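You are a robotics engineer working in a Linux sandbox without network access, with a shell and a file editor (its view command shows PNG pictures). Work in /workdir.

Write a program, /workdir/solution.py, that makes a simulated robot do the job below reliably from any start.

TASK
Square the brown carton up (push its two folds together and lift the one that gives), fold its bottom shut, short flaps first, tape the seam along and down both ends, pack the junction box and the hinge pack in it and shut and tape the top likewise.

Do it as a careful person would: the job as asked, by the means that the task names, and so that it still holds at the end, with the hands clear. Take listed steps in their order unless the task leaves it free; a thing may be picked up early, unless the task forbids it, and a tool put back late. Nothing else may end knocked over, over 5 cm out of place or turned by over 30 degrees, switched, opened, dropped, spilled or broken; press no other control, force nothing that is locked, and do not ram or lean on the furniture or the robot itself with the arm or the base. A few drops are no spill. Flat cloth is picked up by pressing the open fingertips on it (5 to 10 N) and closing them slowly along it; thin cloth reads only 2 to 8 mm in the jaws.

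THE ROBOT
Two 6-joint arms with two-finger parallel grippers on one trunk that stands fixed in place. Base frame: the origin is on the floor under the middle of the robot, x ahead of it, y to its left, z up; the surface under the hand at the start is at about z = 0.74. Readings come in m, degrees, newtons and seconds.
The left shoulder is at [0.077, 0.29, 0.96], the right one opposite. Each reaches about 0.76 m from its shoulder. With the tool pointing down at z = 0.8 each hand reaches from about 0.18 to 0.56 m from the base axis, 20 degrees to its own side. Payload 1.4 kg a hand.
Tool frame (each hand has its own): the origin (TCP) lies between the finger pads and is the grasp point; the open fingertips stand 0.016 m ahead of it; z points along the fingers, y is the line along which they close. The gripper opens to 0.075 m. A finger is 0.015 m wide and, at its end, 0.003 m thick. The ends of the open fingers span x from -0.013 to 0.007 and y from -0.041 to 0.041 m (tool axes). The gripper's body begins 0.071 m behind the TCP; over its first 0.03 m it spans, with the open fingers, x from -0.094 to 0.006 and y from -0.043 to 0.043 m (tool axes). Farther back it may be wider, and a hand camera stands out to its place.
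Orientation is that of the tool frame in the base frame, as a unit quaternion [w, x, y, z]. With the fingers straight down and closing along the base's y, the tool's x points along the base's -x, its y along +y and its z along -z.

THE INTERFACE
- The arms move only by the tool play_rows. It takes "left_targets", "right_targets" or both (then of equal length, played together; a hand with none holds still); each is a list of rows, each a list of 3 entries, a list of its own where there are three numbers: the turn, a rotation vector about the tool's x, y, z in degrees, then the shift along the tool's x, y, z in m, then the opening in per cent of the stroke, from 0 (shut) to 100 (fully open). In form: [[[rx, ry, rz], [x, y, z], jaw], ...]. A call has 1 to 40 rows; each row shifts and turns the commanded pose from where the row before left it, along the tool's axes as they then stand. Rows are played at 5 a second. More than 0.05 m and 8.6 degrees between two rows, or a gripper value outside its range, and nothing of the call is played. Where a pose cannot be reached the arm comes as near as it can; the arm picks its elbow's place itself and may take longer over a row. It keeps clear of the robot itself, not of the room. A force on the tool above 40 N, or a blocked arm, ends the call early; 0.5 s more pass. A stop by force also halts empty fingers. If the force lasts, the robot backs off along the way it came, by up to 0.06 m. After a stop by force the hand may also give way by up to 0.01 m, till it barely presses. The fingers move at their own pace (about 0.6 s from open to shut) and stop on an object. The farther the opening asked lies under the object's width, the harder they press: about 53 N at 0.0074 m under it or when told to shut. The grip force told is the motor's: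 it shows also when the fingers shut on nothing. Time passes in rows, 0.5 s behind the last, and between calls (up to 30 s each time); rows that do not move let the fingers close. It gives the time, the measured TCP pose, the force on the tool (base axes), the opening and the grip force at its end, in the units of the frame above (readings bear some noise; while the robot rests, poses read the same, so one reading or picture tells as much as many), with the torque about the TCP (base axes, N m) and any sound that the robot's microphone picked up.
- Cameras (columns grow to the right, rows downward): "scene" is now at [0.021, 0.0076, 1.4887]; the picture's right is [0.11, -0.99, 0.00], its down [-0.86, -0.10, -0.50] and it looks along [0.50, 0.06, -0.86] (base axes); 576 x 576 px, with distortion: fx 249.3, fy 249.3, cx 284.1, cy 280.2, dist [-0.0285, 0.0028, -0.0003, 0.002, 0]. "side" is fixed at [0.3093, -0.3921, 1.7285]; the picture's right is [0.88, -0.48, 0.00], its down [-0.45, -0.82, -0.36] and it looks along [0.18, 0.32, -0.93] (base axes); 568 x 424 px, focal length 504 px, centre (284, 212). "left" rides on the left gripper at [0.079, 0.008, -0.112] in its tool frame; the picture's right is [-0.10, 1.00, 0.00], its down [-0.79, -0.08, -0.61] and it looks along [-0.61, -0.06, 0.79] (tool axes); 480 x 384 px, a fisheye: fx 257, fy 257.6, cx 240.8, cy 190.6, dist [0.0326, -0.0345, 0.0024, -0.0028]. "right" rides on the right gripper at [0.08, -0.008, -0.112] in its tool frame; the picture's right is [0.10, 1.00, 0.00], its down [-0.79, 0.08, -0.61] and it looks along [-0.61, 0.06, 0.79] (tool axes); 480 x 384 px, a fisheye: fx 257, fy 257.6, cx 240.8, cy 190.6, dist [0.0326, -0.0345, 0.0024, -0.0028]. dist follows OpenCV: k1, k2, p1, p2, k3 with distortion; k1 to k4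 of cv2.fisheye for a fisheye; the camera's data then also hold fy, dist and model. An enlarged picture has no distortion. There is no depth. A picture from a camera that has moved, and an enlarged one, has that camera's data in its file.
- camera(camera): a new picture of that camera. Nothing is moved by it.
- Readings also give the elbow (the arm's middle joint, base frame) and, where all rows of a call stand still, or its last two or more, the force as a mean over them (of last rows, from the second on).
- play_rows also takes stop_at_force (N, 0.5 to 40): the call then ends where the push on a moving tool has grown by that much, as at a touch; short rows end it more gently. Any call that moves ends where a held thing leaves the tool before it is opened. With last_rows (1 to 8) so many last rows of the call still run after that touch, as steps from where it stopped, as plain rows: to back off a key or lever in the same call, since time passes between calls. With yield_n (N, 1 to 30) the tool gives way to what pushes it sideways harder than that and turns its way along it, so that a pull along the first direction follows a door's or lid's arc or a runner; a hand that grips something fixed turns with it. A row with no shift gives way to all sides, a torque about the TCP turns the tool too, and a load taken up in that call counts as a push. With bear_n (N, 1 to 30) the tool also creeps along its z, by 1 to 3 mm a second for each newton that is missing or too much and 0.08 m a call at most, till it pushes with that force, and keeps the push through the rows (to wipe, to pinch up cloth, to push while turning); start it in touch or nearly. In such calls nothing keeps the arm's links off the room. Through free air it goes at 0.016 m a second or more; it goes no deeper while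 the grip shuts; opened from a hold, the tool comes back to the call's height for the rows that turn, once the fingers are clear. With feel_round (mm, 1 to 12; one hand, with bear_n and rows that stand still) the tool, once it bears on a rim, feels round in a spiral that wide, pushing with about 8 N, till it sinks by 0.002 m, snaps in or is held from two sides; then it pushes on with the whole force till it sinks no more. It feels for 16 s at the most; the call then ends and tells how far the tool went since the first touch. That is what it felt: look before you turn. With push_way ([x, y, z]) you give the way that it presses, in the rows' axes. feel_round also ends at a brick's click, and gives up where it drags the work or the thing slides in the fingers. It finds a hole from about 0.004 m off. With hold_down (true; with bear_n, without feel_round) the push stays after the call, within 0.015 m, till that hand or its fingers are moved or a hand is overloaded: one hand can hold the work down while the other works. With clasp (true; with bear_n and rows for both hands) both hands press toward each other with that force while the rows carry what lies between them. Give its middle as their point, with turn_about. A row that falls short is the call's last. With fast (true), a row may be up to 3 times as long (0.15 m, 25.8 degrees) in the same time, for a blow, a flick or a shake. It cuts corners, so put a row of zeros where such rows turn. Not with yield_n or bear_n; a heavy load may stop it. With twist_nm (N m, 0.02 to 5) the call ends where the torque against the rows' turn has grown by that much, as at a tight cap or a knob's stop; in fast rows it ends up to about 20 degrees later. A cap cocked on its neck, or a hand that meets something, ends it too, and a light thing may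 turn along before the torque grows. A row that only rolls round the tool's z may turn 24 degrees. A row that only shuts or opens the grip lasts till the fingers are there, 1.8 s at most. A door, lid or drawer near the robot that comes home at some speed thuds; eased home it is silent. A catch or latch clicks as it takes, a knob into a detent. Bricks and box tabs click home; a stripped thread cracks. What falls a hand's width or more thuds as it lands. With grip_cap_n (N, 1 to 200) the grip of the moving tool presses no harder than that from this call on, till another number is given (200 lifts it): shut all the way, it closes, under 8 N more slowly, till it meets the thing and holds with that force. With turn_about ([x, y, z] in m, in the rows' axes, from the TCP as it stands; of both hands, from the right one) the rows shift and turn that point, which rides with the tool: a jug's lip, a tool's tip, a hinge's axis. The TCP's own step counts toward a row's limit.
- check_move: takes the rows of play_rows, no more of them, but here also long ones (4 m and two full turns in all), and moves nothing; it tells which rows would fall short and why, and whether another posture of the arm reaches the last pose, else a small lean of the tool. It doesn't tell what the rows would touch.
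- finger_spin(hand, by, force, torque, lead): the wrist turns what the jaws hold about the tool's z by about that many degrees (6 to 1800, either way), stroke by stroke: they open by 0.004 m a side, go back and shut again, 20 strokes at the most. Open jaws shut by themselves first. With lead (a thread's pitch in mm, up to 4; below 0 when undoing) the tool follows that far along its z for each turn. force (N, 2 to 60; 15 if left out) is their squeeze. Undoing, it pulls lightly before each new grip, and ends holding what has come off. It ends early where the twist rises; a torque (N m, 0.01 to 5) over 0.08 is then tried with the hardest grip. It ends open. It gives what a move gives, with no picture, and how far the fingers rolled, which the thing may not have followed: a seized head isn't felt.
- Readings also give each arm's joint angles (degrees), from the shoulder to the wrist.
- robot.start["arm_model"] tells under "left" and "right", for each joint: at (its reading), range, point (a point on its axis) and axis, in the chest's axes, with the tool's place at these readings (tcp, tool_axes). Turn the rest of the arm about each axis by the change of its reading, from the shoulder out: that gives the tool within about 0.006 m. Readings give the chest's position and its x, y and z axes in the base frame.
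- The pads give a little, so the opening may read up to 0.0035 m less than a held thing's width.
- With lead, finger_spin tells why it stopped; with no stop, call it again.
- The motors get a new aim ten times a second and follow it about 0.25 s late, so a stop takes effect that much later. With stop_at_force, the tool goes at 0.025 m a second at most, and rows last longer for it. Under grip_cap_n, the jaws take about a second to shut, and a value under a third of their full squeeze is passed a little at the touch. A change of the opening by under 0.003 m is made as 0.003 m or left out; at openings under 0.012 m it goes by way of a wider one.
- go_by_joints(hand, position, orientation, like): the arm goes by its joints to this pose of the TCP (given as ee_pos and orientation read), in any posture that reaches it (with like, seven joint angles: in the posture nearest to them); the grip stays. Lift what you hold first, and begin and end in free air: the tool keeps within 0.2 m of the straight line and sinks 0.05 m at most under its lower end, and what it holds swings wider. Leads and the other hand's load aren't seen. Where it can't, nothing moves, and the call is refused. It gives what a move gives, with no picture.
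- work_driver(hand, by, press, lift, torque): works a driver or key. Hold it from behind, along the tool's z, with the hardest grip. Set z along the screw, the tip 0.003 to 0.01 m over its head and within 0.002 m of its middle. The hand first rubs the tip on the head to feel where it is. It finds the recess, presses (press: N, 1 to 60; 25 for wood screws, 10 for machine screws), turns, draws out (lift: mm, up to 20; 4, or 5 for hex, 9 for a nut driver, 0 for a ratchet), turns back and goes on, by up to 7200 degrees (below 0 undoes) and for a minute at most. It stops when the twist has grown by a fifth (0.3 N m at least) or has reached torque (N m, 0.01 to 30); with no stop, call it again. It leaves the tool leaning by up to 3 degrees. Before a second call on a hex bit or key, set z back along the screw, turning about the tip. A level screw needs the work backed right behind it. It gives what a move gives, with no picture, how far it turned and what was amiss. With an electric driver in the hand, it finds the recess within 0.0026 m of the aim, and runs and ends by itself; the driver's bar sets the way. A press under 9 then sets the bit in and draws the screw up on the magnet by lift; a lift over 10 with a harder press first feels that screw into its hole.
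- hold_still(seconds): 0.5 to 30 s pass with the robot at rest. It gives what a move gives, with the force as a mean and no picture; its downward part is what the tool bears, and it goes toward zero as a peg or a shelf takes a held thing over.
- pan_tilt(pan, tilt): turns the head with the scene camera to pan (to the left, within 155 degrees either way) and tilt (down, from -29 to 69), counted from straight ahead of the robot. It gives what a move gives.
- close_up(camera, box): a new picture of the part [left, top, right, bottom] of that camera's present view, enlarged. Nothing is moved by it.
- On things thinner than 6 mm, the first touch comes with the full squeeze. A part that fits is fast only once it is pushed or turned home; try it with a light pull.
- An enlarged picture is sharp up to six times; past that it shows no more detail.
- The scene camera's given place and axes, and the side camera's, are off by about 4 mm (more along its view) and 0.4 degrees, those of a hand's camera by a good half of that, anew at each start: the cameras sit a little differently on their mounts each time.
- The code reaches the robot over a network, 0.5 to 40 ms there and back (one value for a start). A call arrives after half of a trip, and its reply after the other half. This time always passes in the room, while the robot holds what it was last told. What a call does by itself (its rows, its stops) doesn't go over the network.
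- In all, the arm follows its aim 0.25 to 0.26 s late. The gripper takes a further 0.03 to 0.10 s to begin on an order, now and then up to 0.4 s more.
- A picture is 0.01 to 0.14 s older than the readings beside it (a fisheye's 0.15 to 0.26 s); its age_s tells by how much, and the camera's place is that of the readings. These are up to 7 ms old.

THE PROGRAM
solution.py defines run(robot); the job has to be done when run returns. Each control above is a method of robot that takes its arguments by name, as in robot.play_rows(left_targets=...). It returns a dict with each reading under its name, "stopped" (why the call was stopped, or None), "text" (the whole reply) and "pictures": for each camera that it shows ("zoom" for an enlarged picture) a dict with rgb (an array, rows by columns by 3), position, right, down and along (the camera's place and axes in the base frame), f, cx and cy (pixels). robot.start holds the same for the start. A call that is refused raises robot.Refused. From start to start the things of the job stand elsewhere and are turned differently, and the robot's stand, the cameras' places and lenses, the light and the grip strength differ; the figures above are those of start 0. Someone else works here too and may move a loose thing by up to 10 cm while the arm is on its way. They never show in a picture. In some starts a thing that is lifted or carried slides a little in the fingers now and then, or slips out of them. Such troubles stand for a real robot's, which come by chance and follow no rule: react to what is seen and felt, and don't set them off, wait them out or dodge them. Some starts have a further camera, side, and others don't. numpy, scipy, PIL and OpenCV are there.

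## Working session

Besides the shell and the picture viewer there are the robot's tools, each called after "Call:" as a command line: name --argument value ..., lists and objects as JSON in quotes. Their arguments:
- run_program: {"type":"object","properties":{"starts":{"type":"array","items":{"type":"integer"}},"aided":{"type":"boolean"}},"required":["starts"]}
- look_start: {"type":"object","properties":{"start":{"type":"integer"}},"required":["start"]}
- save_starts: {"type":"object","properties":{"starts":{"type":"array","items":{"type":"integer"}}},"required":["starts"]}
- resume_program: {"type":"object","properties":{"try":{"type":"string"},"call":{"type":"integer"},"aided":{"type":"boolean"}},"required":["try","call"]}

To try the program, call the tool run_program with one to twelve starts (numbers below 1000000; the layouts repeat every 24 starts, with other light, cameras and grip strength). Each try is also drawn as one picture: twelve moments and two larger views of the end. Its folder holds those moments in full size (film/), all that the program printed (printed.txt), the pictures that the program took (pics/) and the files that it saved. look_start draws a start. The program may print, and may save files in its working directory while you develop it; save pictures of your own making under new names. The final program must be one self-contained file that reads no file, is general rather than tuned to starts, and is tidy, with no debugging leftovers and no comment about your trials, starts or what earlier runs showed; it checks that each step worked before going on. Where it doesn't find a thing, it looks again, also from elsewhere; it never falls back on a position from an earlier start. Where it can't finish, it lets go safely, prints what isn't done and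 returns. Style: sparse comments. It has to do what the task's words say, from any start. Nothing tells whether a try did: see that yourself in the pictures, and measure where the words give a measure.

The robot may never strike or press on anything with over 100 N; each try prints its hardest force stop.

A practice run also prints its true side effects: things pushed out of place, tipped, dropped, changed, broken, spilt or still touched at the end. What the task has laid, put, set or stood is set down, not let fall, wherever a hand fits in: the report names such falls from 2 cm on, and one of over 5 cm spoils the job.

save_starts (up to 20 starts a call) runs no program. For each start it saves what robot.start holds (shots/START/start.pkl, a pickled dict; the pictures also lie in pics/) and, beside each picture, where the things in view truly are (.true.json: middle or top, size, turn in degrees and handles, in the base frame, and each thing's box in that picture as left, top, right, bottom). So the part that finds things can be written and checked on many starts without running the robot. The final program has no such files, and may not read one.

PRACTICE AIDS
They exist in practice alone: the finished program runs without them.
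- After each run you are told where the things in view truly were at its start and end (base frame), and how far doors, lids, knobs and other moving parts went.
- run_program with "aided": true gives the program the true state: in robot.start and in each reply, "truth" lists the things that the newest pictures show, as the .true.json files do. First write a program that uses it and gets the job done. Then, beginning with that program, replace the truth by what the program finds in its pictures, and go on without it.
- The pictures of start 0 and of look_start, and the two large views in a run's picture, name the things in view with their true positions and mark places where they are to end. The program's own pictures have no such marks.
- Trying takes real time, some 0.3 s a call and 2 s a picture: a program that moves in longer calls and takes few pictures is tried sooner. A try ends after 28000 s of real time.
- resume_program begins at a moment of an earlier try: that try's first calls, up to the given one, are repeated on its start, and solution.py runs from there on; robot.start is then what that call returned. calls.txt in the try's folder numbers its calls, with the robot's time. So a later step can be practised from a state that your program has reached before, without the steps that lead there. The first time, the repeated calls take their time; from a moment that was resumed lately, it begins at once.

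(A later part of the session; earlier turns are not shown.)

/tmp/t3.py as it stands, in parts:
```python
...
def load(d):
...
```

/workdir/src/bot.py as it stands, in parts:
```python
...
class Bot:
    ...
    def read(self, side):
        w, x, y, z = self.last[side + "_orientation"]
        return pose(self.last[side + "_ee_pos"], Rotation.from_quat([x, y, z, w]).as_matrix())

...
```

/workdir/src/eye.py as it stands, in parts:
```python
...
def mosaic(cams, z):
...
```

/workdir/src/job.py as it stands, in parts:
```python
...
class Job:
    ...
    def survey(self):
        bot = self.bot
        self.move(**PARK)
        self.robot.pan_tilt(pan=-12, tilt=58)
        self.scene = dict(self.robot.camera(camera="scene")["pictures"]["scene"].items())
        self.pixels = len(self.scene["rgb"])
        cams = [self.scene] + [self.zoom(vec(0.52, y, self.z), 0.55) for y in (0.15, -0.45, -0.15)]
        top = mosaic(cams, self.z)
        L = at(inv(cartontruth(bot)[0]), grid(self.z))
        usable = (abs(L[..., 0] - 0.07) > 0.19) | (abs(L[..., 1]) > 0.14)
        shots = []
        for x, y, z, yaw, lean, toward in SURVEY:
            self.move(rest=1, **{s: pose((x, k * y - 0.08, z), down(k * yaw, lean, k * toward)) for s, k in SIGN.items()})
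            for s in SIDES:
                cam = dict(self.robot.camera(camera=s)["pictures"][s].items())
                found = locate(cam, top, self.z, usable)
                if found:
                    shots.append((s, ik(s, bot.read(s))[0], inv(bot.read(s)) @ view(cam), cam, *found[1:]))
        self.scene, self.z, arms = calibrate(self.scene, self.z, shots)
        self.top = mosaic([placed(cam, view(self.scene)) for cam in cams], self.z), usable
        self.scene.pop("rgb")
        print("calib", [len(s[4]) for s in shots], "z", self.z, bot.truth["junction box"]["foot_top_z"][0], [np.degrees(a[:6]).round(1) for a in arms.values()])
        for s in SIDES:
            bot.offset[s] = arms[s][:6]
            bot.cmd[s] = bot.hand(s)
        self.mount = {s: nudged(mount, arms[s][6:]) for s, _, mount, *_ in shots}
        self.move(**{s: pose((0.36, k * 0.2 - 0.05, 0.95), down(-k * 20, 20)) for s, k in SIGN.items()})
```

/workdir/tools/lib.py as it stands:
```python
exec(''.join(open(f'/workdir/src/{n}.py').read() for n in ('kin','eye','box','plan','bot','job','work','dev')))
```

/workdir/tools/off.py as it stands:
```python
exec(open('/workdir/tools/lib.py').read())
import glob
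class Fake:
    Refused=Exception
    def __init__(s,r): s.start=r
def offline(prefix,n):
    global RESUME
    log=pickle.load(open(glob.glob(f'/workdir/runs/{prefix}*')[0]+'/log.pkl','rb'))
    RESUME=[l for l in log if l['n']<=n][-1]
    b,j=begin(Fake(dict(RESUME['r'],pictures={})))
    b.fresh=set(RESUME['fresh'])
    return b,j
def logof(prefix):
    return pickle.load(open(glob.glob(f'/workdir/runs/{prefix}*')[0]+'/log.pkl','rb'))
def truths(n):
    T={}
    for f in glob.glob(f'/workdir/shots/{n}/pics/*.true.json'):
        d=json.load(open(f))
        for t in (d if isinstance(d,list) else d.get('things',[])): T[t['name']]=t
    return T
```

Call:
run_program --starts '[0,1,3,6,7,8,12,13,16,18,22,23]' --aided true

```text
start 0: the program ran to its end; ended at 4 s after 6 calls; force stops 0; side effects: none; picture: runs/092_start0/film.png
truly, at the start (base frame, m): junction box middle [0.461, 0.146, 0.761], turned 44.0 degrees; brown carton inside top [0.42, -0.111, 0.813], turned -97.0 degrees; hinge pack middle [0.564, 0.109, 0.757], turned 101.0 degrees; red tape gun middle [0.483, -0.47, 0.769], turned -24.0 degrees; brown carton left bottom flap middle [0.386, -0.077, 0.748], turned to 0.0 degrees (shut 90.0, open 0.0); brown carton right bottom flap middle [0.361, -0.275, 0.744], turned to -0.0 degrees (shut 90.0, open 0.0); brown carton front bottom flap middle [0.378, -0.106, 0.741], turned to 0.0 degrees (shut 90.0, open 0.0); brown carton right wall middle [0.438, -0.285, 0.744], turned to 2.0 degrees (shut 90.0, open 0.0); brown carton left wall middle [0.463, -0.086, 0.748], turned to 2.0 degrees (shut 90.0, open 0.0); brown carton back bottom flap middle [0.361, -0.245, 0.75], turned to 0.0 degrees (shut 90.0, open 0.0); brown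 carton back wall middle [0.442, -0.255, 0.75], turned to 178.0 degrees (shut 90.0, open 0.0); brown carton back top flap middle [0.522, -0.265, 0.75], turned to 0.0 degrees (shut 90.0, open 0.0); brown carton left top flap middle [0.54, -0.096, 0.748], turned to 0.0 degrees (shut 90.0, open 0.0); brown carton front top flap middle [0.54, -0.126, 0.741], turned to 0.0 degrees (shut 90.0, open 0.0)
truly, at the end (base frame, m): brown carton middle [0.459, -0.116, 0.741], turned -97.0 degrees; junction box middle [0.461, 0.146, 0.761], turned 44.0 degrees; brown carton inside top [0.42, -0.111, 0.813], turned -97.0 degrees; hinge pack middle [0.564, 0.109, 0.757], turned 101.0 degrees; brown carton right bottom flap middle [0.361, -0.275, 0.744], turned to -0.0 degrees (shut 90.0, open 0.0); brown carton back bottom flap middle [0.361, -0.245, 0.75], turned to 0.0 degrees (shut 90.0, open 0.0); red tape gun middle [0.483, -0.47, 0.769], turned -24.0 degrees; brown carton right wall middle [0.438, -0.285, 0.744], turned to 2.0 degrees (shut 90.0, open 0.0); brown carton back wall middle [0.442, -0.255, 0.75], turned to 178.0 degrees (shut 90.0, open 0.0)
truly, parts that move: brown carton left bottom flap turns from 90 (shut) to 0 (open) degrees: 0 at the start, 0 to 0 on the way, 0 at the end; brown carton right bottom flap turns from 90 (shut) to 0 (open) degrees: -0 at the start, -0 to -0 on the way, -0 at the end; brown carton front bottom flap turns from 90 (shut) to 0 (open) degrees: 0 at the start, 0 to 0 on the way, 0 at the end; brown carton right wall turns from 90 (shut) to 0 (open) degrees: 2 at the start, 2 to 2 on the way, 2 at the end; brown carton left wall turns from 90 (shut) to 0 (open) degrees: 2 at the start, 2 to 2 on the way, 2 at the end; brown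 carton back bottom flap turns from 90 (shut) to 0 (open) degrees: 0 at the start, 0 to 0 on the way, 0 at the end; brown carton back wall turns from 90 (shut) to 0 (open) degrees: 178 at the start, 178 to 178 on the way, 178 at the end; brown carton back top flap turns from 90 (shut) to 0 (open) degrees: 0 at the start, 0 to 0 on the way, 0 at the end

start 1: the program ran to its end; ended at 4 s after 6 calls; force stops 0; side effects: none; picture: runs/092_start1/film.png
truly, at the start (base frame, m): brown carton middle [0.587, -0.179, 0.743], turned -9.0 degrees; junction box middle [0.5, 0.09, 0.762], turned 120.0 degrees; brown carton inside top [0.581, -0.218, 0.815], turned -9.0 degrees; hinge pack middle [0.625, 0.17, 0.758], turned -166.0 degrees; brown carton left bottom flap middle [0.545, -0.25, 0.749], turned to 0.0 degrees (shut 90.0, open 0.0); brown carton left wall middle [0.557, -0.174, 0.749], turned to 2.0 degrees (shut 90.0, open 0.0); brown carton front bottom flap middle [0.574, -0.259, 0.743], turned to 0.0 degrees (shut 90.0, open 0.0); brown carton left top flap middle [0.57, -0.098, 0.749], turned to 0.0 degrees (shut 90.0, open 0.0); brown carton front top flap middle [0.6, -0.099, 0.743], turned to 0.0 degrees (shut 90.0, open 0.0); brown carton back bottom flap middle [0.712, -0.282, 0.752], turned to 0.0 degrees (shut 90.0, open 0.0); brown carton back wall middle [0.725, -0.202, 0.752], turned to 178.0 degrees (shut 90.0, open 0.0); brown carton back top flap middle [0.738, -0.121, 0.752], turned to 0.0 degrees (shut 90.0, open 0.0)
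truly, at the end (base frame, m): brown carton middle [0.587, -0.179, 0.743], turned -9.0 degrees; junction box middle [0.5, 0.09, 0.762], turned 120.0 degrees; brown carton inside top [0.581, -0.218, 0.815], turned -9.0 degrees; hinge pack middle [0.625, 0.17, 0.758], turned -166.0 degrees
truly, parts that move: brown carton left bottom flap turns from 90 (shut) to 0 (open) degrees: 0 at the start, 0 to 0 on the way, 0 at the end; brown carton left wall turns from 90 (shut) to 0 (open) degrees: 2 at the start, 2 to 2 on the way, 2 at the end; brown carton front bottom flap turns from 90 (shut) to 0 (open) degrees: 0 at the start, 0 to 0 on the way, 0 at the end; brown carton left top flap turns from 90 (shut) to 0 (open) degrees: 0 at the start, 0 to 0 on the way, 0 at the end; brown carton front top flap turns from 90 (shut) to 0 (open) degrees: 0 at the start, 0 to 0 on the way, 0 at the end; brown carton back bottom flap turns from 90 (shut) to 0 (open) degrees: 0 at the start, 0 to 0 on the way, 0 at the end; brown carton back wall turns from 90 (shut) to 0 (open) degrees: 178 at the start, 178 to 178 on the way, 178 at the end; brown carton back top flap turns from 90 (shut) to 0 (open) degrees: 0 at the start, 0 to 0 on the way, 0 at the end

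start 3: the program ran to its end; ended at 4 s after 6 calls; force stops 0; side effects: none; picture: runs/092_start3/film.png
truly, at the start (base frame, m): brown carton middle [0.521, -0.123, 0.734], turned -80.0 degrees; junction box middle [0.492, 0.115, 0.754], turned 33.0 degrees; brown carton inside top [0.482, -0.13, 0.806], turned -80.0 degrees; hinge pack middle [0.594, 0.157, 0.75], turned -89.0 degrees; brown carton back bottom flap middle [0.466, -0.275, 0.743], turned to 0.0 degrees (shut 90.0, open 0.0); red tape gun middle [0.563, -0.5, 0.762], turned -12.0 degrees; brown carton back wall middle [0.546, -0.261, 0.743], turned to 178.0 degrees (shut 90.0, open 0.0)
truly, at the end (base frame, m): brown carton middle [0.521, -0.123, 0.734], turned -80.0 degrees; junction box middle [0.492, 0.115, 0.754], turned 33.0 degrees; brown carton inside top [0.482, -0.13, 0.806], turned -80.0 degrees; hinge pack middle [0.594, 0.157, 0.75], turned -89.0 degrees; brown carton right bottom flap middle [0.475, -0.304, 0.737], turned to -0.0 degrees (shut 90.0, open 0.0); brown carton back bottom flap middle [0.466, -0.275, 0.743], turned to 0.0 degrees (shut 90.0, open 0.0)
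truly, parts that move: brown carton back bottom flap turns from 90 (shut) to 0 (open) degrees: 0 at the start, 0 to 0 on the way, 0 at the end; brown carton back wall turns from 90 (shut) to 0 (open) degrees: 178 at the start, 178 to 178 on the way, 178 at the end; brown carton right bottom flap turns from 90 (shut) to 0 (open) degrees: -0 at the start, -0 to -0 on the way, -0 at the end

start 6: the program ran to its end; ended at 4 s after 6 calls; force stops 0; side effects: none; picture: runs/092_start6/film.png
truly, at the start (base frame, m): brown carton middle [0.535, -0.228, 0.746], turned -124.0 degrees; junction box middle [0.564, -0.003, 0.765], turned -119.0 degrees; brown carton inside top [0.502, -0.206, 0.818], turned -124.0 degrees; hinge pack middle [0.673, -0.049, 0.761], turned -93.0 degrees; brown carton back bottom flap middle [0.389, -0.299, 0.755], turned to 0.0 degrees (shut 90.0, open 0.0); brown carton right bottom flap middle [0.376, -0.326, 0.749], turned to -0.0 degrees (shut 90.0, open 0.0); brown carton back wall middle [0.457, -0.344, 0.755], turned to 178.0 degrees (shut 90.0, open 0.0); brown carton front bottom flap middle [0.467, -0.183, 0.746], turned to 0.0 degrees (shut 90.0, open 0.0); brown carton left bottom flap middle [0.487, -0.16, 0.752], turned to 0.0 degrees (shut 90.0, open 0.0); brown carton left wall middle [0.551, -0.202, 0.752], turned to 2.0 degrees (shut 90.0, open 0.0); brown carton back top flap middle [0.525, -0.389, 0.755], turned to 0.0 degrees (shut 90.0, open 0.0); brown carton front top flap middle [0.602, -0.272, 0.746], turned to 0.0 degrees (shut 90.0, open 0.0); brown carton left top flap middle [0.616, -0.245, 0.752], turned to 0.0 degrees (shut 90.0, open 0.0)
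truly, at the end (base frame, m): brown carton middle [0.535, -0.228, 0.746], turned -124.0 degrees; junction box middle [0.564, -0.003, 0.765], turned -119.0 degrees; brown carton inside top [0.502, -0.206, 0.818], turned -124.0 degrees; hinge pack middle [0.673, -0.049, 0.761], turned -93.0 degrees; brown carton right bottom flap middle [0.376, -0.326, 0.749], turned to -0.0 degrees (shut 90.0, open 0.0); brown carton back bottom flap middle [0.389, -0.299, 0.755], turned to 0.0 degrees (shut 90.0, open 0.0); brown carton right wall middle [0.441, -0.369, 0.749], turned to 2.0 degrees (shut 90.0, open 0.0); red tape gun middle [0.457, -0.625, 0.773], turned -14.0 degrees; brown carton back wall middle [0.457, -0.344, 0.755], turned to 178.0 degrees (shut 90.0, open 0.0)
truly, parts that move: brown carton back bottom flap turns from 90 (shut) to 0 (open) degrees: 0 at the start, 0 to 0 on the way, 0 at the end; brown carton right bottom flap turns from 90 (shut) to 0 (open) degrees: -0 at the start, -0 to -0 on the way, -0 at the end; brown carton back wall turns from 90 (shut) to 0 (open) degrees: 178 at the start, 178 to 178 on the way, 178 at the end; brown carton front bottom flap turns from 90 (shut) to 0 (open) degrees: 0 at the start, 0 to 0 on the way, 0 at the end; brown carton left bottom flap turns from 90 (shut) to 0 (open) degrees: 0 at the start, 0 to 0 on the way, 0 at the end; brown carton left wall turns from 90 (shut) to 0 (open) degrees: 2 at the start, 2 to 2 on the way, 2 at the end; brown carton back top flap turns from 90 (shut) to 0 (open) degrees: 0 at the start, 0 to 0 on the way, 0 at the end; brown carton front top flap turns from 90 (shut) to 0 (open) degrees: 0 at the start, 0 to 0 on the way, 0 at the end

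start 7: the program ran to its end; ended at 4 s after 6 calls; force stops 0; side effects: none; picture: runs/092_start7/film.png
truly, at the start (base frame, m): brown carton middle [0.485, -0.274, 0.737], turned -92.0 degrees; junction box middle [0.453, -0.063, 0.757], turned 105.0 degrees; brown carton inside top [0.445, -0.272, 0.809], turned -92.0 degrees; hinge pack middle [0.606, -0.019, 0.753], turned 84.0 degrees; brown carton front bottom flap middle [0.403, -0.271, 0.737], turned to 0.0 degrees (shut 90.0, open 0.0); brown carton left bottom flap middle [0.409, -0.241, 0.744], turned to 0.0 degrees (shut 90.0, open 0.0); brown carton back bottom flap middle [0.398, -0.41, 0.746], turned to 0.0 degrees (shut 90.0, open 0.0); brown carton left wall middle [0.486, -0.244, 0.744], turned to 2.0 degrees (shut 90.0, open 0.0); brown carton back wall middle [0.479, -0.414, 0.746], turned to 178.0 degrees (shut 90.0, open 0.0); brown carton left top flap middle [0.563, -0.247, 0.744], turned to 0.0 degrees (shut 90.0, open 0.0); brown carton front top flap middle [0.566, -0.277, 0.737], turned to 0.0 degrees (shut 90.0, open 0.0); brown carton back top flap middle [0.56, -0.417, 0.746], turned to 0.0 degrees (shut 90.0, open 0.0)
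truly, at the end (base frame, m): brown carton middle [0.485, -0.274, 0.737], turned -92.0 degrees; junction box middle [0.453, -0.063, 0.757], turned 105.0 degrees; brown carton inside top [0.445, -0.272, 0.809], turned -92.0 degrees; hinge pack middle [0.606, -0.019, 0.753], turned 84.0 degrees; brown carton right bottom flap middle [0.401, -0.441, 0.74], turned to -0.0 degrees (shut 90.0, open 0.0); brown carton back bottom flap middle [0.398, -0.41, 0.746], turned to 0.0 degrees (shut 90.0, open 0.0); brown carton back wall middle [0.479, -0.414, 0.746], turned to 178.0 degrees (shut 90.0, open 0.0); red tape gun middle [0.452, -0.67, 0.765], turned -18.0 degrees; brown carton front bottom flap middle [0.403, -0.271, 0.737], turned to 0.0 degrees (shut 90.0, open 0.0)
truly, parts that move: brown carton front bottom flap turns from 90 (shut) to 0 (open) degrees: 0 at the start, 0 to 0 on the way, 0 at the end; brown carton left bottom flap turns from 90 (shut) to 0 (open) degrees: 0 at the start, 0 to 0 on the way, 0 at the end; brown carton back bottom flap turns from 90 (shut) to 0 (open) degrees: 0 at the start, 0 to 0 on the way, 0 at the end; brown carton left wall turns from 90 (shut) to 0 (open) degrees: 2 at the start, 2 to 2 on the way, 2 at the end; brown carton back wall turns from 90 (shut) to 0 (open) degrees: 178 at the start, 178 to 178 on the way, 178 at the end; brown carton left top flap turns from 90 (shut) to 0 (open) degrees: 0 at the start, 0 to 0 on the way, 0 at the end; brown carton front top flap turns from 90 (shut) to 0 (open) degrees: 0 at the start, 0 to 0 on the way, 0 at the end; brown carton back top flap turns from 90 (shut) to 0 (open) degrees: 0 at the start, 0 to 0 on the way, 0 at the end

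start 8: the program ran to its end; ended at 6 s after 6 calls; force stops 0; side effects: none; picture: runs/092_start8/film.png
truly, at the start (base frame, m): brown carton middle [0.415, 0.121, 0.746], turned -33.0 degrees; junction box middle [0.337, 0.323, 0.766], turned -11.0 degrees; brown carton inside top [0.393, 0.088, 0.818], turned -33.0 degrees; hinge pack middle [0.438, 0.363, 0.762], turned -83.0 degrees; brown carton left bottom flap middle [0.347, 0.073, 0.753], turned to 0.0 degrees (shut 90.0, open 0.0); brown carton front bottom flap middle [0.37, 0.053, 0.746], turned to 0.0 degrees (shut 90.0, open 0.0); brown carton left wall middle [0.389, 0.137, 0.753], turned to 2.0 degrees (shut 90.0, open 0.0); brown carton back bottom flap middle [0.486, -0.024, 0.755], turned to 0.0 degrees (shut 90.0, open 0.0); brown carton left top flap middle [0.432, 0.202, 0.753], turned to 0.0 degrees (shut 90.0, open 0.0); brown carton back wall middle [0.531, 0.044, 0.755], turned to 178.0 degrees (shut 90.0, open 0.0); brown carton front top flap middle [0.459, 0.189, 0.746], turned to 0.0 degrees (shut 90.0, open 0.0); brown carton back top flap middle [0.576, 0.111, 0.755], turned to 0.0 degrees (shut 90.0, open 0.0)
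truly, at the end (base frame, m): brown carton middle [0.415, 0.121, 0.746], turned -33.0 degrees; junction box middle [0.337, 0.323, 0.766], turned -11.0 degrees; brown carton inside top [0.393, 0.088, 0.818], turned -33.0 degrees; hinge pack middle [0.438, 0.363, 0.762], turned -83.0 degrees; brown carton left top flap middle [0.432, 0.202, 0.753], turned to 0.0 degrees (shut 90.0, open 0.0); brown carton left wall middle [0.389, 0.137, 0.753], turned to 2.0 degrees (shut 90.0, open 0.0); brown carton front top flap middle [0.459, 0.189, 0.746], turned to 0.0 degrees (shut 90.0, open 0.0)
truly, parts that move: brown carton left bottom flap turns from 90 (shut) to 0 (open) degrees: 0 at the start, 0 to 0 on the way, 0 at the end; brown carton front bottom flap turns from 90 (shut) to 0 (open) degrees: 0 at the start, 0 to 0 on the way, 0 at the end; brown carton left wall turns from 90 (shut) to 0 (open) degrees: 2 at the start, 2 to 2 on the way, 2 at the end; brown carton back bottom flap turns from 90 (shut) to 0 (open) degrees: 0 at the start, 0 to 0 on the way, 0 at the end; brown carton left top flap turns from 90 (shut) to 0 (open) degrees: 0 at the start, 0 to 0 on the way, 0 at the end; brown carton back wall turns from 90 (shut) to 0 (open) degrees: 178 at the start, 178 to 178 on the way, 178 at the end; brown carton front top flap turns from 90 (shut) to 0 (open) degrees: 0 at the start, 0 to 0 on the way, 0 at the end; brown carton back top flap turns from 90 (shut) to 0 (open) degrees: 0 at the start, 0 to 0 on the way, 0 at the end

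start 12: the program ran to its end; ended at 3 s after 6 calls; force stops 0; side effects: none; picture: runs/092_start12/film.png
truly, at the start (base frame, m): brown carton middle [0.54, -0.177, 0.732], turned -120.0 degrees; junction box middle [0.508, 0.024, 0.751], turned -85.0 degrees; brown carton inside top [0.506, -0.158, 0.804], turned -120.0 degrees; hinge pack middle [0.652, 0.101, 0.747], turned 86.0 degrees; brown carton back bottom flap middle [0.4, -0.259, 0.741], turned to 0.0 degrees (shut 90.0, open 0.0); brown carton back wall middle [0.471, -0.299, 0.741], turned to 178.0 degrees (shut 90.0, open 0.0); brown carton front bottom flap middle [0.47, -0.137, 0.732], turned to 0.0 degrees (shut 90.0, open 0.0); brown carton left bottom flap middle [0.488, -0.113, 0.738], turned to 0.0 degrees (shut 90.0, open 0.0); brown carton back top flap middle [0.542, -0.339, 0.741], turned to 0.0 degrees (shut 90.0, open 0.0); brown carton left wall middle [0.555, -0.151, 0.738], turned to 2.0 degrees (shut 90.0, open 0.0); brown carton front top flap middle [0.611, -0.218, 0.732], turned to 0.0 degrees (shut 90.0, open 0.0); brown carton left top flap middle [0.623, -0.189, 0.738], turned to 0.0 degrees (shut 90.0, open 0.0); red tape gun middle [0.511, -0.5, 0.759], turned 1.0 degrees
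truly, at the end (base frame, m): brown carton middle [0.54, -0.177, 0.732], turned -120.0 degrees; junction box middle [0.508, 0.024, 0.751], turned -85.0 degrees; brown carton inside top [0.506, -0.158, 0.804], turned -120.0 degrees; hinge pack middle [0.652, 0.101, 0.747], turned 86.0 degrees; brown carton right bottom flap middle [0.389, -0.287, 0.735], turned to -0.0 degrees (shut 90.0, open 0.0); brown carton back bottom flap middle [0.4, -0.259, 0.741], turned to 0.0 degrees (shut 90.0, open 0.0); brown carton right wall middle [0.456, -0.325, 0.735], turned to 2.0 degrees (shut 90.0, open 0.0); red tape gun middle [0.511, -0.5, 0.759], turned 1.0 degrees; brown carton back wall middle [0.471, -0.299, 0.741], turned to 178.0 degrees (shut 90.0, open 0.0)
truly, parts that move: brown carton back bottom flap turns from 90 (shut) to 0 (open) degrees: 0 at the start, 0 to 0 on the way, 0 at the end; brown carton back wall turns from 90 (shut) to 0 (open) degrees: 178 at the start, 178 to 178 on the way, 178 at the end; brown carton front bottom flap turns from 90 (shut) to 0 (open) degrees: 0 at the start, 0 to 0 on the way, 0 at the end; brown carton left bottom flap turns from 90 (shut) to 0 (open) degrees: 0 at the start, 0 to 0 on the way, 0 at the end; brown carton back top flap turns from 90 (shut) to 0 (open) degrees: 0 at the start, 0 to 0 on the way, 0 at the end; brown carton left wall turns from 90 (shut) to 0 (open) degrees: 2 at the start, 2 to 2 on the way, 2 at the end; brown carton front top flap turns from 90 (shut) to 0 (open) degrees: 0 at the start, 0 to 0 on the way, 0 at the end; brown carton left top flap turns from 90 (shut) to 0 (open) degrees: 0 at the start, 0 to 0 on the way, 0 at the end

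start 13: the program ran to its end; ended at 4 s after 6 calls; force stops 0; side effects: none; picture: runs/092_start13/film.png
truly, at the start (base frame, m): brown carton middle [0.512, -0.172, 0.733], turned -68.0 degrees; junction box middle [0.407, 0.082, 0.752], turned -131.0 degrees; brown carton inside top [0.475, -0.187, 0.805], turned -68.0 degrees; hinge pack middle [0.587, 0.084, 0.748], turned -113.0 degrees; brown carton left bottom flap middle [0.429, -0.173, 0.739], turned to 0.0 degrees (shut 90.0, open 0.0); brown carton front bottom flap middle [0.437, -0.202, 0.733], turned to 0.0 degrees (shut 90.0, open 0.0); brown carton left wall middle [0.501, -0.144, 0.739], turned to 2.0 degrees (shut 90.0, open 0.0); brown carton back bottom flap middle [0.489, -0.332, 0.742], turned to 0.0 degrees (shut 90.0, open 0.0); brown carton left top flap middle [0.573, -0.115, 0.739], turned to 0.0 degrees (shut 90.0, open 0.0); brown carton back wall middle [0.564, -0.302, 0.742], turned to 178.0 degrees (shut 90.0, open 0.0); brown carton front top flap middle [0.588, -0.141, 0.733], turned to 0.0 degrees (shut 90.0, open 0.0)
truly, at the end (base frame, m): brown carton middle [0.512, -0.172, 0.733], turned -68.0 degrees; junction box middle [0.407, 0.082, 0.752], turned -131.0 degrees; brown carton inside top [0.475, -0.187, 0.805], turned -68.0 degrees; hinge pack middle [0.587, 0.084, 0.748], turned -113.0 degrees
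truly, parts that move: brown carton left bottom flap turns from 90 (shut) to 0 (open) degrees: 0 at the start, 0 to 0 on the way, 0 at the end; brown carton front bottom flap turns from 90 (shut) to 0 (open) degrees: 0 at the start, 0 to 0 on the way, 0 at the end; brown carton left wall turns from 90 (shut) to 0 (open) degrees: 2 at the start, 2 to 2 on the way, 2 at the end; brown carton back bottom flap turns from 90 (shut) to 0 (open) degrees: 0 at the start, 0 to 0 on the way, 0 at the end; brown carton left top flap turns from 90 (shut) to 0 (open) degrees: 0 at the start, 0 to 0 on the way, 0 at the end; brown carton back wall turns from 90 (shut) to 0 (open) degrees: 178 at the start, 178 to 178 on the way, 178 at the end; brown carton front top flap turns from 90 (shut) to 0 (open) degrees: 0 at the start, 0 to 0 on the way, 0 at the end

start 16: the program ran to its end; ended at 4 s after 6 calls; force stops 0; side effects: none; picture: runs/092_start16/film.png
truly, at the start (base frame, m): brown carton middle [0.519, -0.291, 0.742], turned -68.0 degrees; junction box middle [0.544, -0.055, 0.762], turned 119.0 degrees; brown carton inside top [0.482, -0.306, 0.814], turned -68.0 degrees; hinge pack middle [0.698, -0.039, 0.758], turned 114.0 degrees; brown carton left bottom flap middle [0.436, -0.292, 0.749], turned to 0.0 degrees (shut 90.0, open 0.0); brown carton front bottom flap middle [0.444, -0.322, 0.742], turned to 0.0 degrees (shut 90.0, open 0.0); brown carton left wall middle [0.508, -0.263, 0.749], turned to 2.0 degrees (shut 90.0, open 0.0); brown carton back bottom flap middle [0.496, -0.451, 0.751], turned to 0.0 degrees (shut 90.0, open 0.0); brown carton left top flap middle [0.58, -0.234, 0.749], turned to 0.0 degrees (shut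 90.0, open 0.0); brown carton back wall middle [0.571, -0.421, 0.751], turned to 178.0 degrees (shut 90.0, open 0.0); brown carton front top flap middle [0.595, -0.261, 0.742], turned to 0.0 degrees (shut 90.0, open 0.0)
truly, at the end (base frame, m): brown carton middle [0.519, -0.291, 0.742], turned -68.0 degrees; junction box middle [0.544, -0.055, 0.762], turned 119.0 degrees; brown carton inside top [0.482, -0.306, 0.814], turned -68.0 degrees; hinge pack middle [0.698, -0.039, 0.758], turned 114.0 degrees; brown carton back bottom flap middle [0.496, -0.451, 0.751], turned to 0.0 degrees (shut 90.0, open 0.0); brown carton front bottom flap middle [0.444, -0.322, 0.742], turned to 0.0 degrees (shut 90.0, open 0.0); brown carton left bottom flap middle [0.436, -0.292, 0.749], turned to 0.0 degrees (shut 90.0, open 0.0); brown carton right bottom flap middle [0.511, -0.478, 0.745], turned to -0.0 degrees (shut 90.0, open 0.0)
truly, parts that move: brown carton left bottom flap turns from 90 (shut) to 0 (open) degrees: 0 at the start, 0 to 0 on the way, 0 at the end; brown carton front bottom flap turns from 90 (shut) to 0 (open) degrees: 0 at the start, 0 to 0 on the way, 0 at the end; brown carton left wall turns from 90 (shut) to 0 (open) degrees: 2 at the start, 2 to 2 on the way, 2 at the end; brown carton back bottom flap turns from 90 (shut) to 0 (open) degrees: 0 at the start, 0 to 0 on the way, 0 at the end; brown carton left top flap turns from 90 (shut) to 0 (open) degrees: 0 at the start, 0 to 0 on the way, 0 at the end; brown carton back wall turns from 90 (shut) to 0 (open) degrees: 178 at the start, 178 to 178 on the way, 178 at the end; brown carton front top flap turns from 90 (shut) to 0 (open) degrees: 0 at the start, 0 to 0 on the way, 0 at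 the end; brown carton right bottom flap turns from 90 (shut) to 0 (open) degrees: -0 at the start, -0 to -0 on the way, -0 at the end

start 18: the program ran to its end; ended at 4 s after 6 calls; force stops 0; side effects: none; picture: runs/092_start18/film.png
truly, at the start (base frame, m): brown carton middle [0.348, -0.097, 0.742], turned -71.0 degrees; junction box middle [0.33, 0.09, 0.761], turned 3.0 degrees; brown carton inside top [0.311, -0.11, 0.814], turned -71.0 degrees; hinge pack middle [0.479, 0.093, 0.757], turned 113.0 degrees; brown carton back wall middle [0.393, -0.23, 0.751], turned to 178.0 degrees (shut 90.0, open 0.0); brown carton back top flap middle [0.47, -0.203, 0.751], turned to 0.0 degrees (shut 90.0, open 0.0); brown carton back bottom flap middle [0.316, -0.256, 0.751], turned to 0.0 degrees (shut 90.0, open 0.0); brown carton left wall middle [0.338, -0.069, 0.748], turned to 2.0 degrees (shut 90.0, open 0.0); brown carton front top flap middle [0.425, -0.071, 0.742], turned to 0.0 degrees (shut 90.0, open 0.0); brown carton front bottom flap middle [0.271, -0.124, 0.742], turned to 0.0 degrees (shut 90.0, open 0.0); brown carton left top flap middle [0.412, -0.044, 0.748], turned to 0.0 degrees (shut 90.0, open 0.0); brown carton left bottom flap middle [0.265, -0.094, 0.748], turned to 0.0 degrees (shut 90.0, open 0.0); leaflet middle [0.656, -0.202, 0.873], turned -95.0 degrees; red tape gun middle [0.315, -0.486, 0.769], turned 1.0 degrees
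truly, at the end (base frame, m): brown carton middle [0.348, -0.097, 0.742], turned -71.0 degrees; junction box middle [0.33, 0.09, 0.761], turned 3.0 degrees; brown carton inside top [0.311, -0.11, 0.814], turned -71.0 degrees; hinge pack middle [0.479, 0.093, 0.757], turned 113.0 degrees; red tape gun middle [0.315, -0.486, 0.769], turned 1.0 degrees; brown carton right bottom flap middle [0.33, -0.283, 0.744], turned to -0.0 degrees (shut 90.0, open 0.0); brown carton back bottom flap middle [0.316, -0.256, 0.751], turned to 0.0 degrees (shut 90.0, open 0.0); brown carton back wall middle [0.393, -0.23, 0.751], turned to 178.0 degrees (shut 90.0, open 0.0)
truly, parts that move: brown carton back wall turns from 90 (shut) to 0 (open) degrees: 178 at the start, 178 to 178 on the way, 178 at the end; brown carton back top flap turns from 90 (shut) to 0 (open) degrees: 0 at the start, 0 to 0 on the way, 0 at the end; brown carton back bottom flap turns from 90 (shut) to 0 (open) degrees: 0 at the start, 0 to 0 on the way, 0 at the end; brown carton left wall turns from 90 (shut) to 0 (open) degrees: 2 at the start, 2 to 2 on the way, 2 at the end; brown carton front top flap turns from 90 (shut) to 0 (open) degrees: 0 at the start, 0 to 0 on the way, 0 at the end; brown carton front bottom flap turns from 90 (shut) to 0 (open) degrees: 0 at the start, 0 to 0 on the way, 0 at the end; brown carton left top flap turns from 90 (shut) to 0 (open) degrees: 0 at the start, 0 to 0 on the way, 0 at the end; brown carton left bottom flap turns from 90 (shut) to 0 (open) degrees: 0 at the start, 0 to 0 on the way, 0 at the end

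start 22: the program ran to its end; ended at 4 s after 6 calls; force stops 0; side effects: none; picture: runs/092_start22/film.png
truly, at the start (base frame, m): brown carton middle [0.423, -0.138, 0.739], turned -38.0 degrees; junction box middle [0.473, 0.183, 0.758], turned 28.0 degrees; brown carton inside top [0.399, -0.169, 0.811], turned -38.0 degrees; hinge pack middle [0.608, 0.173, 0.754], turned -123.0 degrees; brown carton left bottom flap middle [0.352, -0.181, 0.745], turned to 0.0 degrees (shut 90.0, open 0.0); brown carton front bottom flap middle [0.373, -0.202, 0.739], turned to 0.0 degrees (shut 90.0, open 0.0); brown carton left wall middle [0.399, -0.119, 0.745], turned to 2.0 degrees (shut 90.0, open 0.0); brown carton back bottom flap middle [0.484, -0.288, 0.748], turned to 0.0 degrees (shut 90.0, open 0.0); brown carton left top flap middle [0.447, -0.058, 0.745], turned to 0.0 degrees (shut 90.0, open 0.0); brown carton back wall middle [0.533, -0.224, 0.748], turned to 178.0 degrees (shut 90.0, open 0.0); brown carton front top flap middle [0.473, -0.074, 0.739], turned to 0.0 degrees (shut 90.0, open 0.0); red tape gun middle [0.412, -0.466, 0.766], turned 1.0 degrees; brown carton back top flap middle [0.583, -0.159, 0.748], turned to 0.0 degrees (shut 90.0, open 0.0); brown carton right top flap middle [0.605, -0.181, 0.742], turned to -0.0 degrees (shut 90.0, open 0.0)
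truly, at the end (base frame, m): brown carton middle [0.423, -0.138, 0.739], turned -38.0 degrees; junction box middle [0.473, 0.183, 0.758], turned 28.0 degrees; brown carton inside top [0.399, -0.169, 0.811], turned -38.0 degrees; hinge pack middle [0.608, 0.173, 0.754], turned -123.0 degrees; red tape gun middle [0.412, -0.466, 0.766], turned 1.0 degrees; brown carton front bottom flap middle [0.373, -0.202, 0.739], turned to 0.0 degrees (shut 90.0, open 0.0); brown carton left bottom flap middle [0.352, -0.181, 0.745], turned to 0.0 degrees (shut 90.0, open 0.0)
truly, parts that move: brown carton left bottom flap turns from 90 (shut) to 0 (open) degrees: 0 at the start, 0 to 0 on the way, 0 at the end; brown carton front bottom flap turns from 90 (shut) to 0 (open) degrees: 0 at the start, 0 to 0 on the way, 0 at the end; brown carton left wall turns from 90 (shut) to 0 (open) degrees: 2 at the start, 2 to 2 on the way, 2 at the end; brown carton back bottom flap turns from 90 (shut) to 0 (open) degrees: 0 at the start, 0 to 0 on the way, 0 at the end; brown carton left top flap turns from 90 (shut) to 0 (open) degrees: 0 at the start, 0 to 0 on the way, 0 at the end; brown carton back wall turns from 90 (shut) to 0 (open) degrees: 178 at the start, 178 to 178 on the way, 178 at the end; brown carton front top flap turns from 90 (shut) to 0 (open) degrees: 0 at the start, 0 to 0 on the way, 0 at the end; brown carton back top flap turns from 90 (shut) to 0 (open) degrees: 0 at the start, 0 to 0 on the way, 0 at the end

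start 23: the program ran to its end; ended at 4 s after 6 calls; force stops 0; side effects: none; picture: runs/092_start23/film.png
truly, at the start (base frame, m): brown carton middle [0.444, -0.166, 0.744], turned -75.0 degrees; junction box middle [0.509, 0.003, 0.763], turned -160.0 degrees; brown carton inside top [0.405, -0.176, 0.815], turned -75.0 degrees; hinge pack middle [0.618, -0.035, 0.759], turned -118.0 degrees; brown carton left bottom flap middle [0.361, -0.157, 0.75], turned to 0.0 degrees (shut 90.0, open 0.0); brown carton front bottom flap middle [0.365, -0.187, 0.744], turned to 0.0 degrees (shut 90.0, open 0.0); brown carton back bottom flap middle [0.401, -0.322, 0.753], turned to 0.0 degrees (shut 90.0, open 0.0); brown carton left wall middle [0.436, -0.137, 0.75], turned to 2.0 degrees (shut 90.0, open 0.0); brown carton back wall middle [0.479, -0.301, 0.753], turned to 178.0 degrees (shut 90.0, open 0.0); brown carton left top flap middle [0.511, -0.117, 0.75], turned to 0.0 degrees (shut 90.0, open 0.0); brown carton front top flap middle [0.522, -0.145, 0.744], turned to 0.0 degrees (shut 90.0, open 0.0); brown carton back top flap middle [0.558, -0.281, 0.753], turned to 0.0 degrees (shut 90.0, open 0.0); leaflet middle [0.762, -0.273, 0.875], turned -96.0 degrees
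truly, at the end (base frame, m): brown carton middle [0.444, -0.166, 0.744], turned -75.0 degrees; junction box middle [0.509, 0.003, 0.763], turned -160.0 degrees; brown carton inside top [0.405, -0.176, 0.815], turned -75.0 degrees; hinge pack middle [0.618, -0.035, 0.759], turned -118.0 degrees; red tape gun middle [0.36, -0.654, 0.771], turned 9.0 degrees; brown carton right bottom flap middle [0.412, -0.35, 0.746], turned to -0.0 degrees (shut 90.0, open 0.0); brown carton back bottom flap middle [0.401, -0.322, 0.753], turned to 0.0 degrees (shut 90.0, open 0.0); brown carton back wall middle [0.479, -0.301, 0.753], turned to 178.0 degrees (shut 90.0, open 0.0); brown carton front bottom flap middle [0.365, -0.187, 0.744], turned to 0.0 degrees (shut 90.0, open 0.0)
truly, parts that move: brown carton left bottom flap turns from 90 (shut) to 0 (open) degrees: 0 at the start, 0 to 0 on the way, 0 at the end; brown carton front bottom flap turns from 90 (shut) to 0 (open) degrees: 0 at the start, 0 to 0 on the way, 0 at the end; brown carton back bottom flap turns from 90 (shut) to 0 (open) degrees: 0 at the start, 0 to 0 on the way, 0 at the end; brown carton left wall turns from 90 (shut) to 0 (open) degrees: 2 at the start, 2 to 2 on the way, 2 at the end; brown carton back wall turns from 90 (shut) to 0 (open) degrees: 178 at the start, 178 to 178 on the way, 178 at the end; brown carton left top flap turns from 90 (shut) to 0 (open) degrees: 0 at the start, 0 to 0 on the way, 0 at the end; brown carton front top flap turns from 90 (shut) to 0 (open) degrees: 0 at the start, 0 to 0 on the way, 0 at the end; brown carton back top flap turns from 90 (shut) to 0 (open) degrees: 0 at the start, 0 to 0 on the way, 0 at the end
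```

```bash
cd /workdir; cat runs/092*/out.txt | cut -c1-200; cat > /tmp/t4.py <<'E'
exec(open('/workdir/tools/off.py').read())
ims=[]
for d in sorted(glob.glob('runs/092*')):
    D=pickle.load(open(d+'/cal.pkl','rb')); z=D['truth']['junction box']['foot_top_z'][0]
    im=cv2.resize(mosaic(D['cams'],z)[::-1,::-1,::-1],None,fx=0.43,fy=0.43,interpolation=cv2.INTER_AREA); cv2.putText(im,d[14:],(5,15),0,0.5,(0,255,255)); ims.append(im)
cv2.imwrite('v/a.png',np.vstack([np.hstack(ims[i:i+3]) for i in range(0,12,3)]))
E
python3 /tmp/t4.py
```

```text
!! limit left -278.4 [-25. 150. -59. -15.  -6. -25.]
Traceback (most recent call last):
  File "solution.py", line 1094, in run
    fn(robot)
    ~~^^^^^^^
  File "solution.py", line 1228, in run
    self.move(rest=1, **{s: pose((x, y, z), down(SIGN[s] * yaw, lean, SIGN[s] * toward)) for s, y in zip(SIDES, ys)})
    ~~~~~~~~~^^^^^^^^^^^^^^^^^^^^^^^^^^^^^^^^^^^^^^^^^^^^^^^^^^^^^^^^^^^^^^^^^^^^^^^^^^^^^^^^^^^^^^^^^^^^^^^^^^^^^^^^
  File "solution.py", line 507, in move
    return self.bot.play(**{s: self.bot.swing(s, T) for s, T in goals.items()}, jaws=jaws, rest=rest)
           ~~~~~~~~~~~~~^^^^^^^^^^^^^^^^^^^^^^^^^^^^^^^^^^^^^^^^^^^^^^^^^^^^^^^^^^^^^^^^^^^^^^^^^^^^^
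  File "solution.py", line 445, in play
    if margin < -10: raise Halt("out of reach")
                     ^^^^^^^^^^^^^^^^^^^^^^^^^^
<run_path>.Halt: out of reach
!! limit left -278.4 [-25. 150. -59. -15.  -6. -25.]
Traceback (most recent call last):
  File "solution.py", line 1094, in run
    fn(robot)
    ~~^^^^^^^
  File "solution.py", line 1228, in run
    self.move(rest=1, **{s: pose((x, y, z), down(SIGN[s] * yaw, lean, SIGN[s] * toward)) for s, y in zip(SIDES, ys)})
    ~~~~~~~~~^^^^^^^^^^^^^^^^^^^^^^^^^^^^^^^^^^^^^^^^^^^^^^^^^^^^^^^^^^^^^^^^^^^^^^^^^^^^^^^^^^^^^^^^^^^^^^^^^^^^^^^^
  File "solution.py", line 507, in move
    return self.bot.play(**{s: self.bot.swing(s, T) for s, T in goals.items()}, jaws=jaws, rest=rest)
           ~~~~~~~~~~~~~^^^^^^^^^^^^^^^^^^^^^^^^^^^^^^^^^^^^^^^^^^^^^^^^^^^^^^^^^^^^^^^^^^^^^^^^^^^^^
  File "solution.py", line 445, in play
    if margin < -10: raise Halt("out of reach")
                     ^^^^^^^^^^^^^^^^^^^^^^^^^^
<run_path>.Halt: out of reach
!! limit left -278.4 [-25. 150. -59. -15.  -6. -25.]
Traceback (most recent call last):
  File "solution.py", line 1094, in run
    fn(robot)
    ~~^^^^^^^
  File "solution.py", line 1228, in run
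    self.move(rest=1, **{s: pose((x, y, z), down(SIGN[s] * yaw, lean, SIGN[s] * toward)) for s, y in zip(SIDES, ys)})
    ~~~~~~~~~^^^^^^^^^^^^^^^^^^^^^^^^^^^^^^^^^^^^^^^^^^^^^^^^^^^^^^^^^^^^^^^^^^^^^^^^^^^^^^^^^^^^^^^^^^^^^^^^^^^^^^^^
  File "solution.py", line 507, in move
    return self.bot.play(**{s: self.bot.swing(s, T) for s, T in goals.items()}, jaws=jaws, rest=rest)
           ~~~~~~~~~~~~~^^^^^^^^^^^^^^^^^^^^^^^^^^^^^^^^^^^^^^^^^^^^^^^^^^^^^^^^^^^^^^^^^^^^^^^^^^^^^
  File "solution.py", line 445, in play
    if margin < -10: raise Halt("out of reach")
                     ^^^^^^^^^^^^^^^^^^^^^^^^^^
<run_path>.Halt: out of reach
!! limit left -278.4 [-25. 150. -59. -15.  -6. -25.]
Traceback (most recent call last):
  File "solution.py", line 1094, in run
    fn(robot)
    ~~^^^^^^^
  File "solution.py", line 1228, in run
    self.move(rest=1, **{s: pose((x, y, z), down(SIGN[s] * yaw, lean, SIGN[s] * toward)) for s, y in zip(SIDES, ys)})
    ~~~~~~~~~^^^^^^^^^^^^^^^^^^^^^^^^^^^^^^^^^^^^^^^^^^^^^^^^^^^^^^^^^^^^^^^^^^^^^^^^^^^^^^^^^^^^^^^^^^^^^^^^^^^^^^^^
  File "solution.py", line 507, in move
    return self.bot.play(**{s: self.bot.swing(s, T) for s, T in goals.items()}, jaws=jaws, rest=rest)
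           ~~~~~~~~~~~~~^^^^^^^^^^^^^^^^^^^^^^^^^^^^^^^^^^^^^^^^^^^^^^^^^^^^^^^^^^^^^^^^^^^^^^^^^^^^^
  File "solution.py", line 445, in play
    if margin < -10: raise Halt("out of reach")
                     ^^^^^^^^^^^^^^^^^^^^^^^^^^
<run_path>.Halt: out of reach
!! limit left -278.4 [-25. 150. -59. -15.  -6. -25.]
Traceback (most recent call last):
  File "solution.py", line 1094, in run
    fn(robot)
    ~~^^^^^^^
  File "solution.py", line 1228, in run
    self.move(rest=1, **{s: pose((x, y, z), down(SIGN[s] * yaw, lean, SIGN[s] * toward)) for s, y in zip(SIDES, ys)})
    ~~~~~~~~~^^^^^^^^^^^^^^^^^^^^^^^^^^^^^^^^^^^^^^^^^^^^^^^^^^^^^^^^^^^^^^^^^^^^^^^^^^^^^^^^^^^^^^^^^^^^^^^^^^^^^^^^
  File "solution.py", line 507, in move
    return self.bot.play(**{s: self.bot.swing(s, T) for s, T in goals.items()}, jaws=jaws, rest=rest)
           ~~~~~~~~~~~~~^^^^^^^^^^^^^^^^^^^^^^^^^^^^^^^^^^^^^^^^^^^^^^^^^^^^^^^^^^^^^^^^^^^^^^^^^^^^^
  File "solution.py", line 445, in play
    if margin < -10: raise Halt("out of reach")
                     ^^^^^^^^^^^^^^^^^^^^^^^^^^
<run_path>.Halt: out of reach
!! limit left -278.4 [-25. 150. -59. -15.  -6. -25.]
Traceback (most recent call last):
  File "solution.py", line 1094, in run
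    fn(robot)
    ~~^^^^^^^
  File "solution.py", line 1228, in run
    self.move(rest=1, **{s: pose((x, y, z), down(SIGN[s] * yaw, lean, SIGN[s] * toward)) for s, y in zip(SIDES, ys)})
    ~~~~~~~~~^^^^^^^^^^^^^^^^^^^^^^^^^^^^^^^^^^^^^^^^^^^^^^^^^^^^^^^^^^^^^^^^^^^^^^^^^^^^^^^^^^^^^^^^^^^^^^^^^^^^^^^^
  File "solution.py", line 507, in move
    return self.bot.play(**{s: self.bot.swing(s, T) for s, T in goals.items()}, jaws=jaws, rest=rest)
           ~~~~~~~~~~~~~^^^^^^^^^^^^^^^^^^^^^^^^^^^^^^^^^^^^^^^^^^^^^^^^^^^^^^^^^^^^^^^^^^^^^^^^^^^^^
  File "solution.py", line 445, in play
    if margin < -10: raise Halt("out of reach")
                     ^^^^^^^^^^^^^^^^^^^^^^^^^^
<run_path>.Halt: out of reach
!! limit left -278.4 [-25. 150. -59. -15.  -6. -25.]
Traceback (most recent call last):
  File "solution.py", line 1094, in run
    fn(robot)
    ~~^^^^^^^
  File "solution.py", line 1228, in run
    self.move(rest=1, **{s: pose((x, y, z), down(SIGN[s] * yaw, lean, SIGN[s] * toward)) for s, y in zip(SIDES, ys)})
    ~~~~~~~~~^^^^^^^^^^^^^^^^^^^^^^^^^^^^^^^^^^^^^^^^^^^^^^^^^^^^^^^^^^^^^^^^^^^^^^^^^^^^^^^^^^^^^^^^^^^^^^^^^^^^^^^^
  File "solution.py", line 507, in move
    return self.bot.play(**{s: self.bot.swing(s, T) for s, T in goals.items()}, jaws=jaws, rest=rest)
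           ~~~~~~~~~~~~~^^^^^^^^^^^^^^^^^^^^^^^^^^^^^^^^^^^^^^^^^^^^^^^^^^^^^^^^^^^^^^^^^^^^^^^^^^^^^
  File "solution.py", line 445, in play
    if margin < -10: raise Halt("out of reach")
                     ^^^^^^^^^^^^^^^^^^^^^^^^^^
<run_path>.Halt: out of reach
!! limit left -278.4 [-25. 150. -59. -15.  -6. -25.]
Traceback (most recent call last):
  File "solution.py", line 1094, in run
    fn(robot)
    ~~^^^^^^^
  File "solution.py", line 1228, in run
    self.move(rest=1, **{s: pose((x, y, z), down(SIGN[s] * yaw, lean, SIGN[s] * toward)) for s, y in zip(SIDES, ys)})
    ~~~~~~~~~^^^^^^^^^^^^^^^^^^^^^^^^^^^^^^^^^^^^^^^^^^^^^^^^^^^^^^^^^^^^^^^^^^^^^^^^^^^^^^^^^^^^^^^^^^^^^^^^^^^^^^^^
  File "solution.py", line 507, in move
    return self.bot.play(**{s: self.bot.swing(s, T) for s, T in goals.items()}, jaws=jaws, rest=rest)
           ~~~~~~~~~~~~~^^^^^^^^^^^^^^^^^^^^^^^^^^^^^^^^^^^^^^^^^^^^^^^^^^^^^^^^^^^^^^^^^^^^^^^^^^^^^
  File "solution.py", line 445, in play
    if margin < -10: raise Halt("out of reach")
                     ^^^^^^^^^^^^^^^^^^^^^^^^^^
<run_path>.Halt: out of reach
!! limit left -278.4 [-25. 150. -59. -15.  -6. -25.]
Traceback (most recent call last):
  File "solution.py", line 1094, in run
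    fn(robot)
    ~~^^^^^^^
  File "solution.py", line 1228, in run
    self.move(rest=1, **{s: pose((x, y, z), down(SIGN[s] * yaw, lean, SIGN[s] * toward)) for s, y in zip(SIDES, ys)})
    ~~~~~~~~~^^^^^^^^^^^^^^^^^^^^^^^^^^^^^^^^^^^^^^^^^^^^^^^^^^^^^^^^^^^^^^^^^^^^^^^^^^^^^^^^^^^^^^^^^^^^^^^^^^^^^^^^
  File "solution.py", line 507, in move
    return self.bot.play(**{s: self.bot.swing(s, T) for s, T in goals.items()}, jaws=jaws, rest=rest)
           ~~~~~~~~~~~~~^^^^^^^^^^^^^^^^^^^^^^^^^^^^^^^^^^^^^^^^^^^^^^^^^^^^^^^^^^^^^^^^^^^^^^^^^^^^^
  File "solution.py", line 445, in play
    if margin < -10: raise Halt("out of reach")
                     ^^^^^^^^^^^^^^^^^^^^^^^^^^
<run_path>.Halt: out of reach
!! limit left -278.4 [-25. 150. -59. -15.  -6. -25.]
Traceback (most recent call last):
  File "solution.py", line 1094, in run
    fn(robot)
    ~~^^^^^^^
  File "solution.py", line 1228, in run
    self.move(rest=1, **{s: pose((x, y, z), down(SIGN[s] * yaw, lean, SIGN[s] * toward)) for s, y in zip(SIDES, ys)})
    ~~~~~~~~~^^^^^^^^^^^^^^^^^^^^^^^^^^^^^^^^^^^^^^^^^^^^^^^^^^^^^^^^^^^^^^^^^^^^^^^^^^^^^^^^^^^^^^^^^^^^^^^^^^^^^^^^
  File "solution.py", line 507, in move
    return self.bot.play(**{s: self.bot.swing(s, T) for s, T in goals.items()}, jaws=jaws, rest=rest)
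           ~~~~~~~~~~~~~^^^^^^^^^^^^^^^^^^^^^^^^^^^^^^^^^^^^^^^^^^^^^^^^^^^^^^^^^^^^^^^^^^^^^^^^^^^^^
  File "solution.py", line 445, in play
    if margin < -10: raise Halt("out of reach")
                     ^^^^^^^^^^^^^^^^^^^^^^^^^^
<run_path>.Halt: out of reach
!! limit left -278.4 [-25. 150. -59. -15.  -6. -25.]
Traceback (most recent call last):
  File "solution.py", line 1094, in run
    fn(robot)
    ~~^^^^^^^
  File "solution.py", line 1228, in run
    self.move(rest=1, **{s: pose((x, y, z), down(SIGN[s] * yaw, lean, SIGN[s] * toward)) for s, y in zip(SIDES, ys)})
    ~~~~~~~~~^^^^^^^^^^^^^^^^^^^^^^^^^^^^^^^^^^^^^^^^^^^^^^^^^^^^^^^^^^^^^^^^^^^^^^^^^^^^^^^^^^^^^^^^^^^^^^^^^^^^^^^^
  File "solution.py", line 507, in move
    return self.bot.play(**{s: self.bot.swing(s, T) for s, T in goals.items()}, jaws=jaws, rest=rest)
           ~~~~~~~~~~~~~^^^^^^^^^^^^^^^^^^^^^^^^^^^^^^^^^^^^^^^^^^^^^^^^^^^^^^^^^^^^^^^^^^^^^^^^^^^^^
  File "solution.py", line 445, in play
    if margin < -10: raise Halt("out of reach")
                     ^^^^^^^^^^^^^^^^^^^^^^^^^^
<run_path>.Halt: out of reach
!! limit left -278.4 [-25. 150. -59. -15.  -6. -25.]
Traceback (most recent call last):
  File "solution.py", line 1094, in run
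    fn(robot)
    ~~^^^^^^^
  File "solution.py", line 1228, in run
    self.move(rest=1, **{s: pose((x, y, z), down(SIGN[s] * yaw, lean, SIGN[s] * toward)) for s, y in zip(SIDES, ys)})
    ~~~~~~~~~^^^^^^^^^^^^^^^^^^^^^^^^^^^^^^^^^^^^^^^^^^^^^^^^^^^^^^^^^^^^^^^^^^^^^^^^^^^^^^^^^^^^^^^^^^^^^^^^^^^^^^^^
  File "solution.py", line 507, in move
    return self.bot.play(**{s: self.bot.swing(s, T) for s, T in goals.items()}, jaws=jaws, rest=rest)
           ~~~~~~~~~~~~~^^^^^^^^^^^^^^^^^^^^^^^^^^^^^^^^^^^^^^^^^^^^^^^^^^^^^^^^^^^^^^^^^^^^^^^^^^^^^
  File "solution.py", line 445, in play
    if margin < -10: raise Halt("out of reach")
                     ^^^^^^^^^^^^^^^^^^^^^^^^^^
<run_path>.Halt: out of reachTraceback (most recent call last):
  File "/tmp/t4.py", line 4, in <module>
    D=pickle.load(open(d+'/cal.pkl','rb')); z=D['truth']['junction box']['foot_top_z'][0]
                  ~~~~^^^^^^^^^^^^^^^^^^^
FileNotFoundError: [Errno 2] No such file or directory: 'runs/092_start0/cal.pkl'
```

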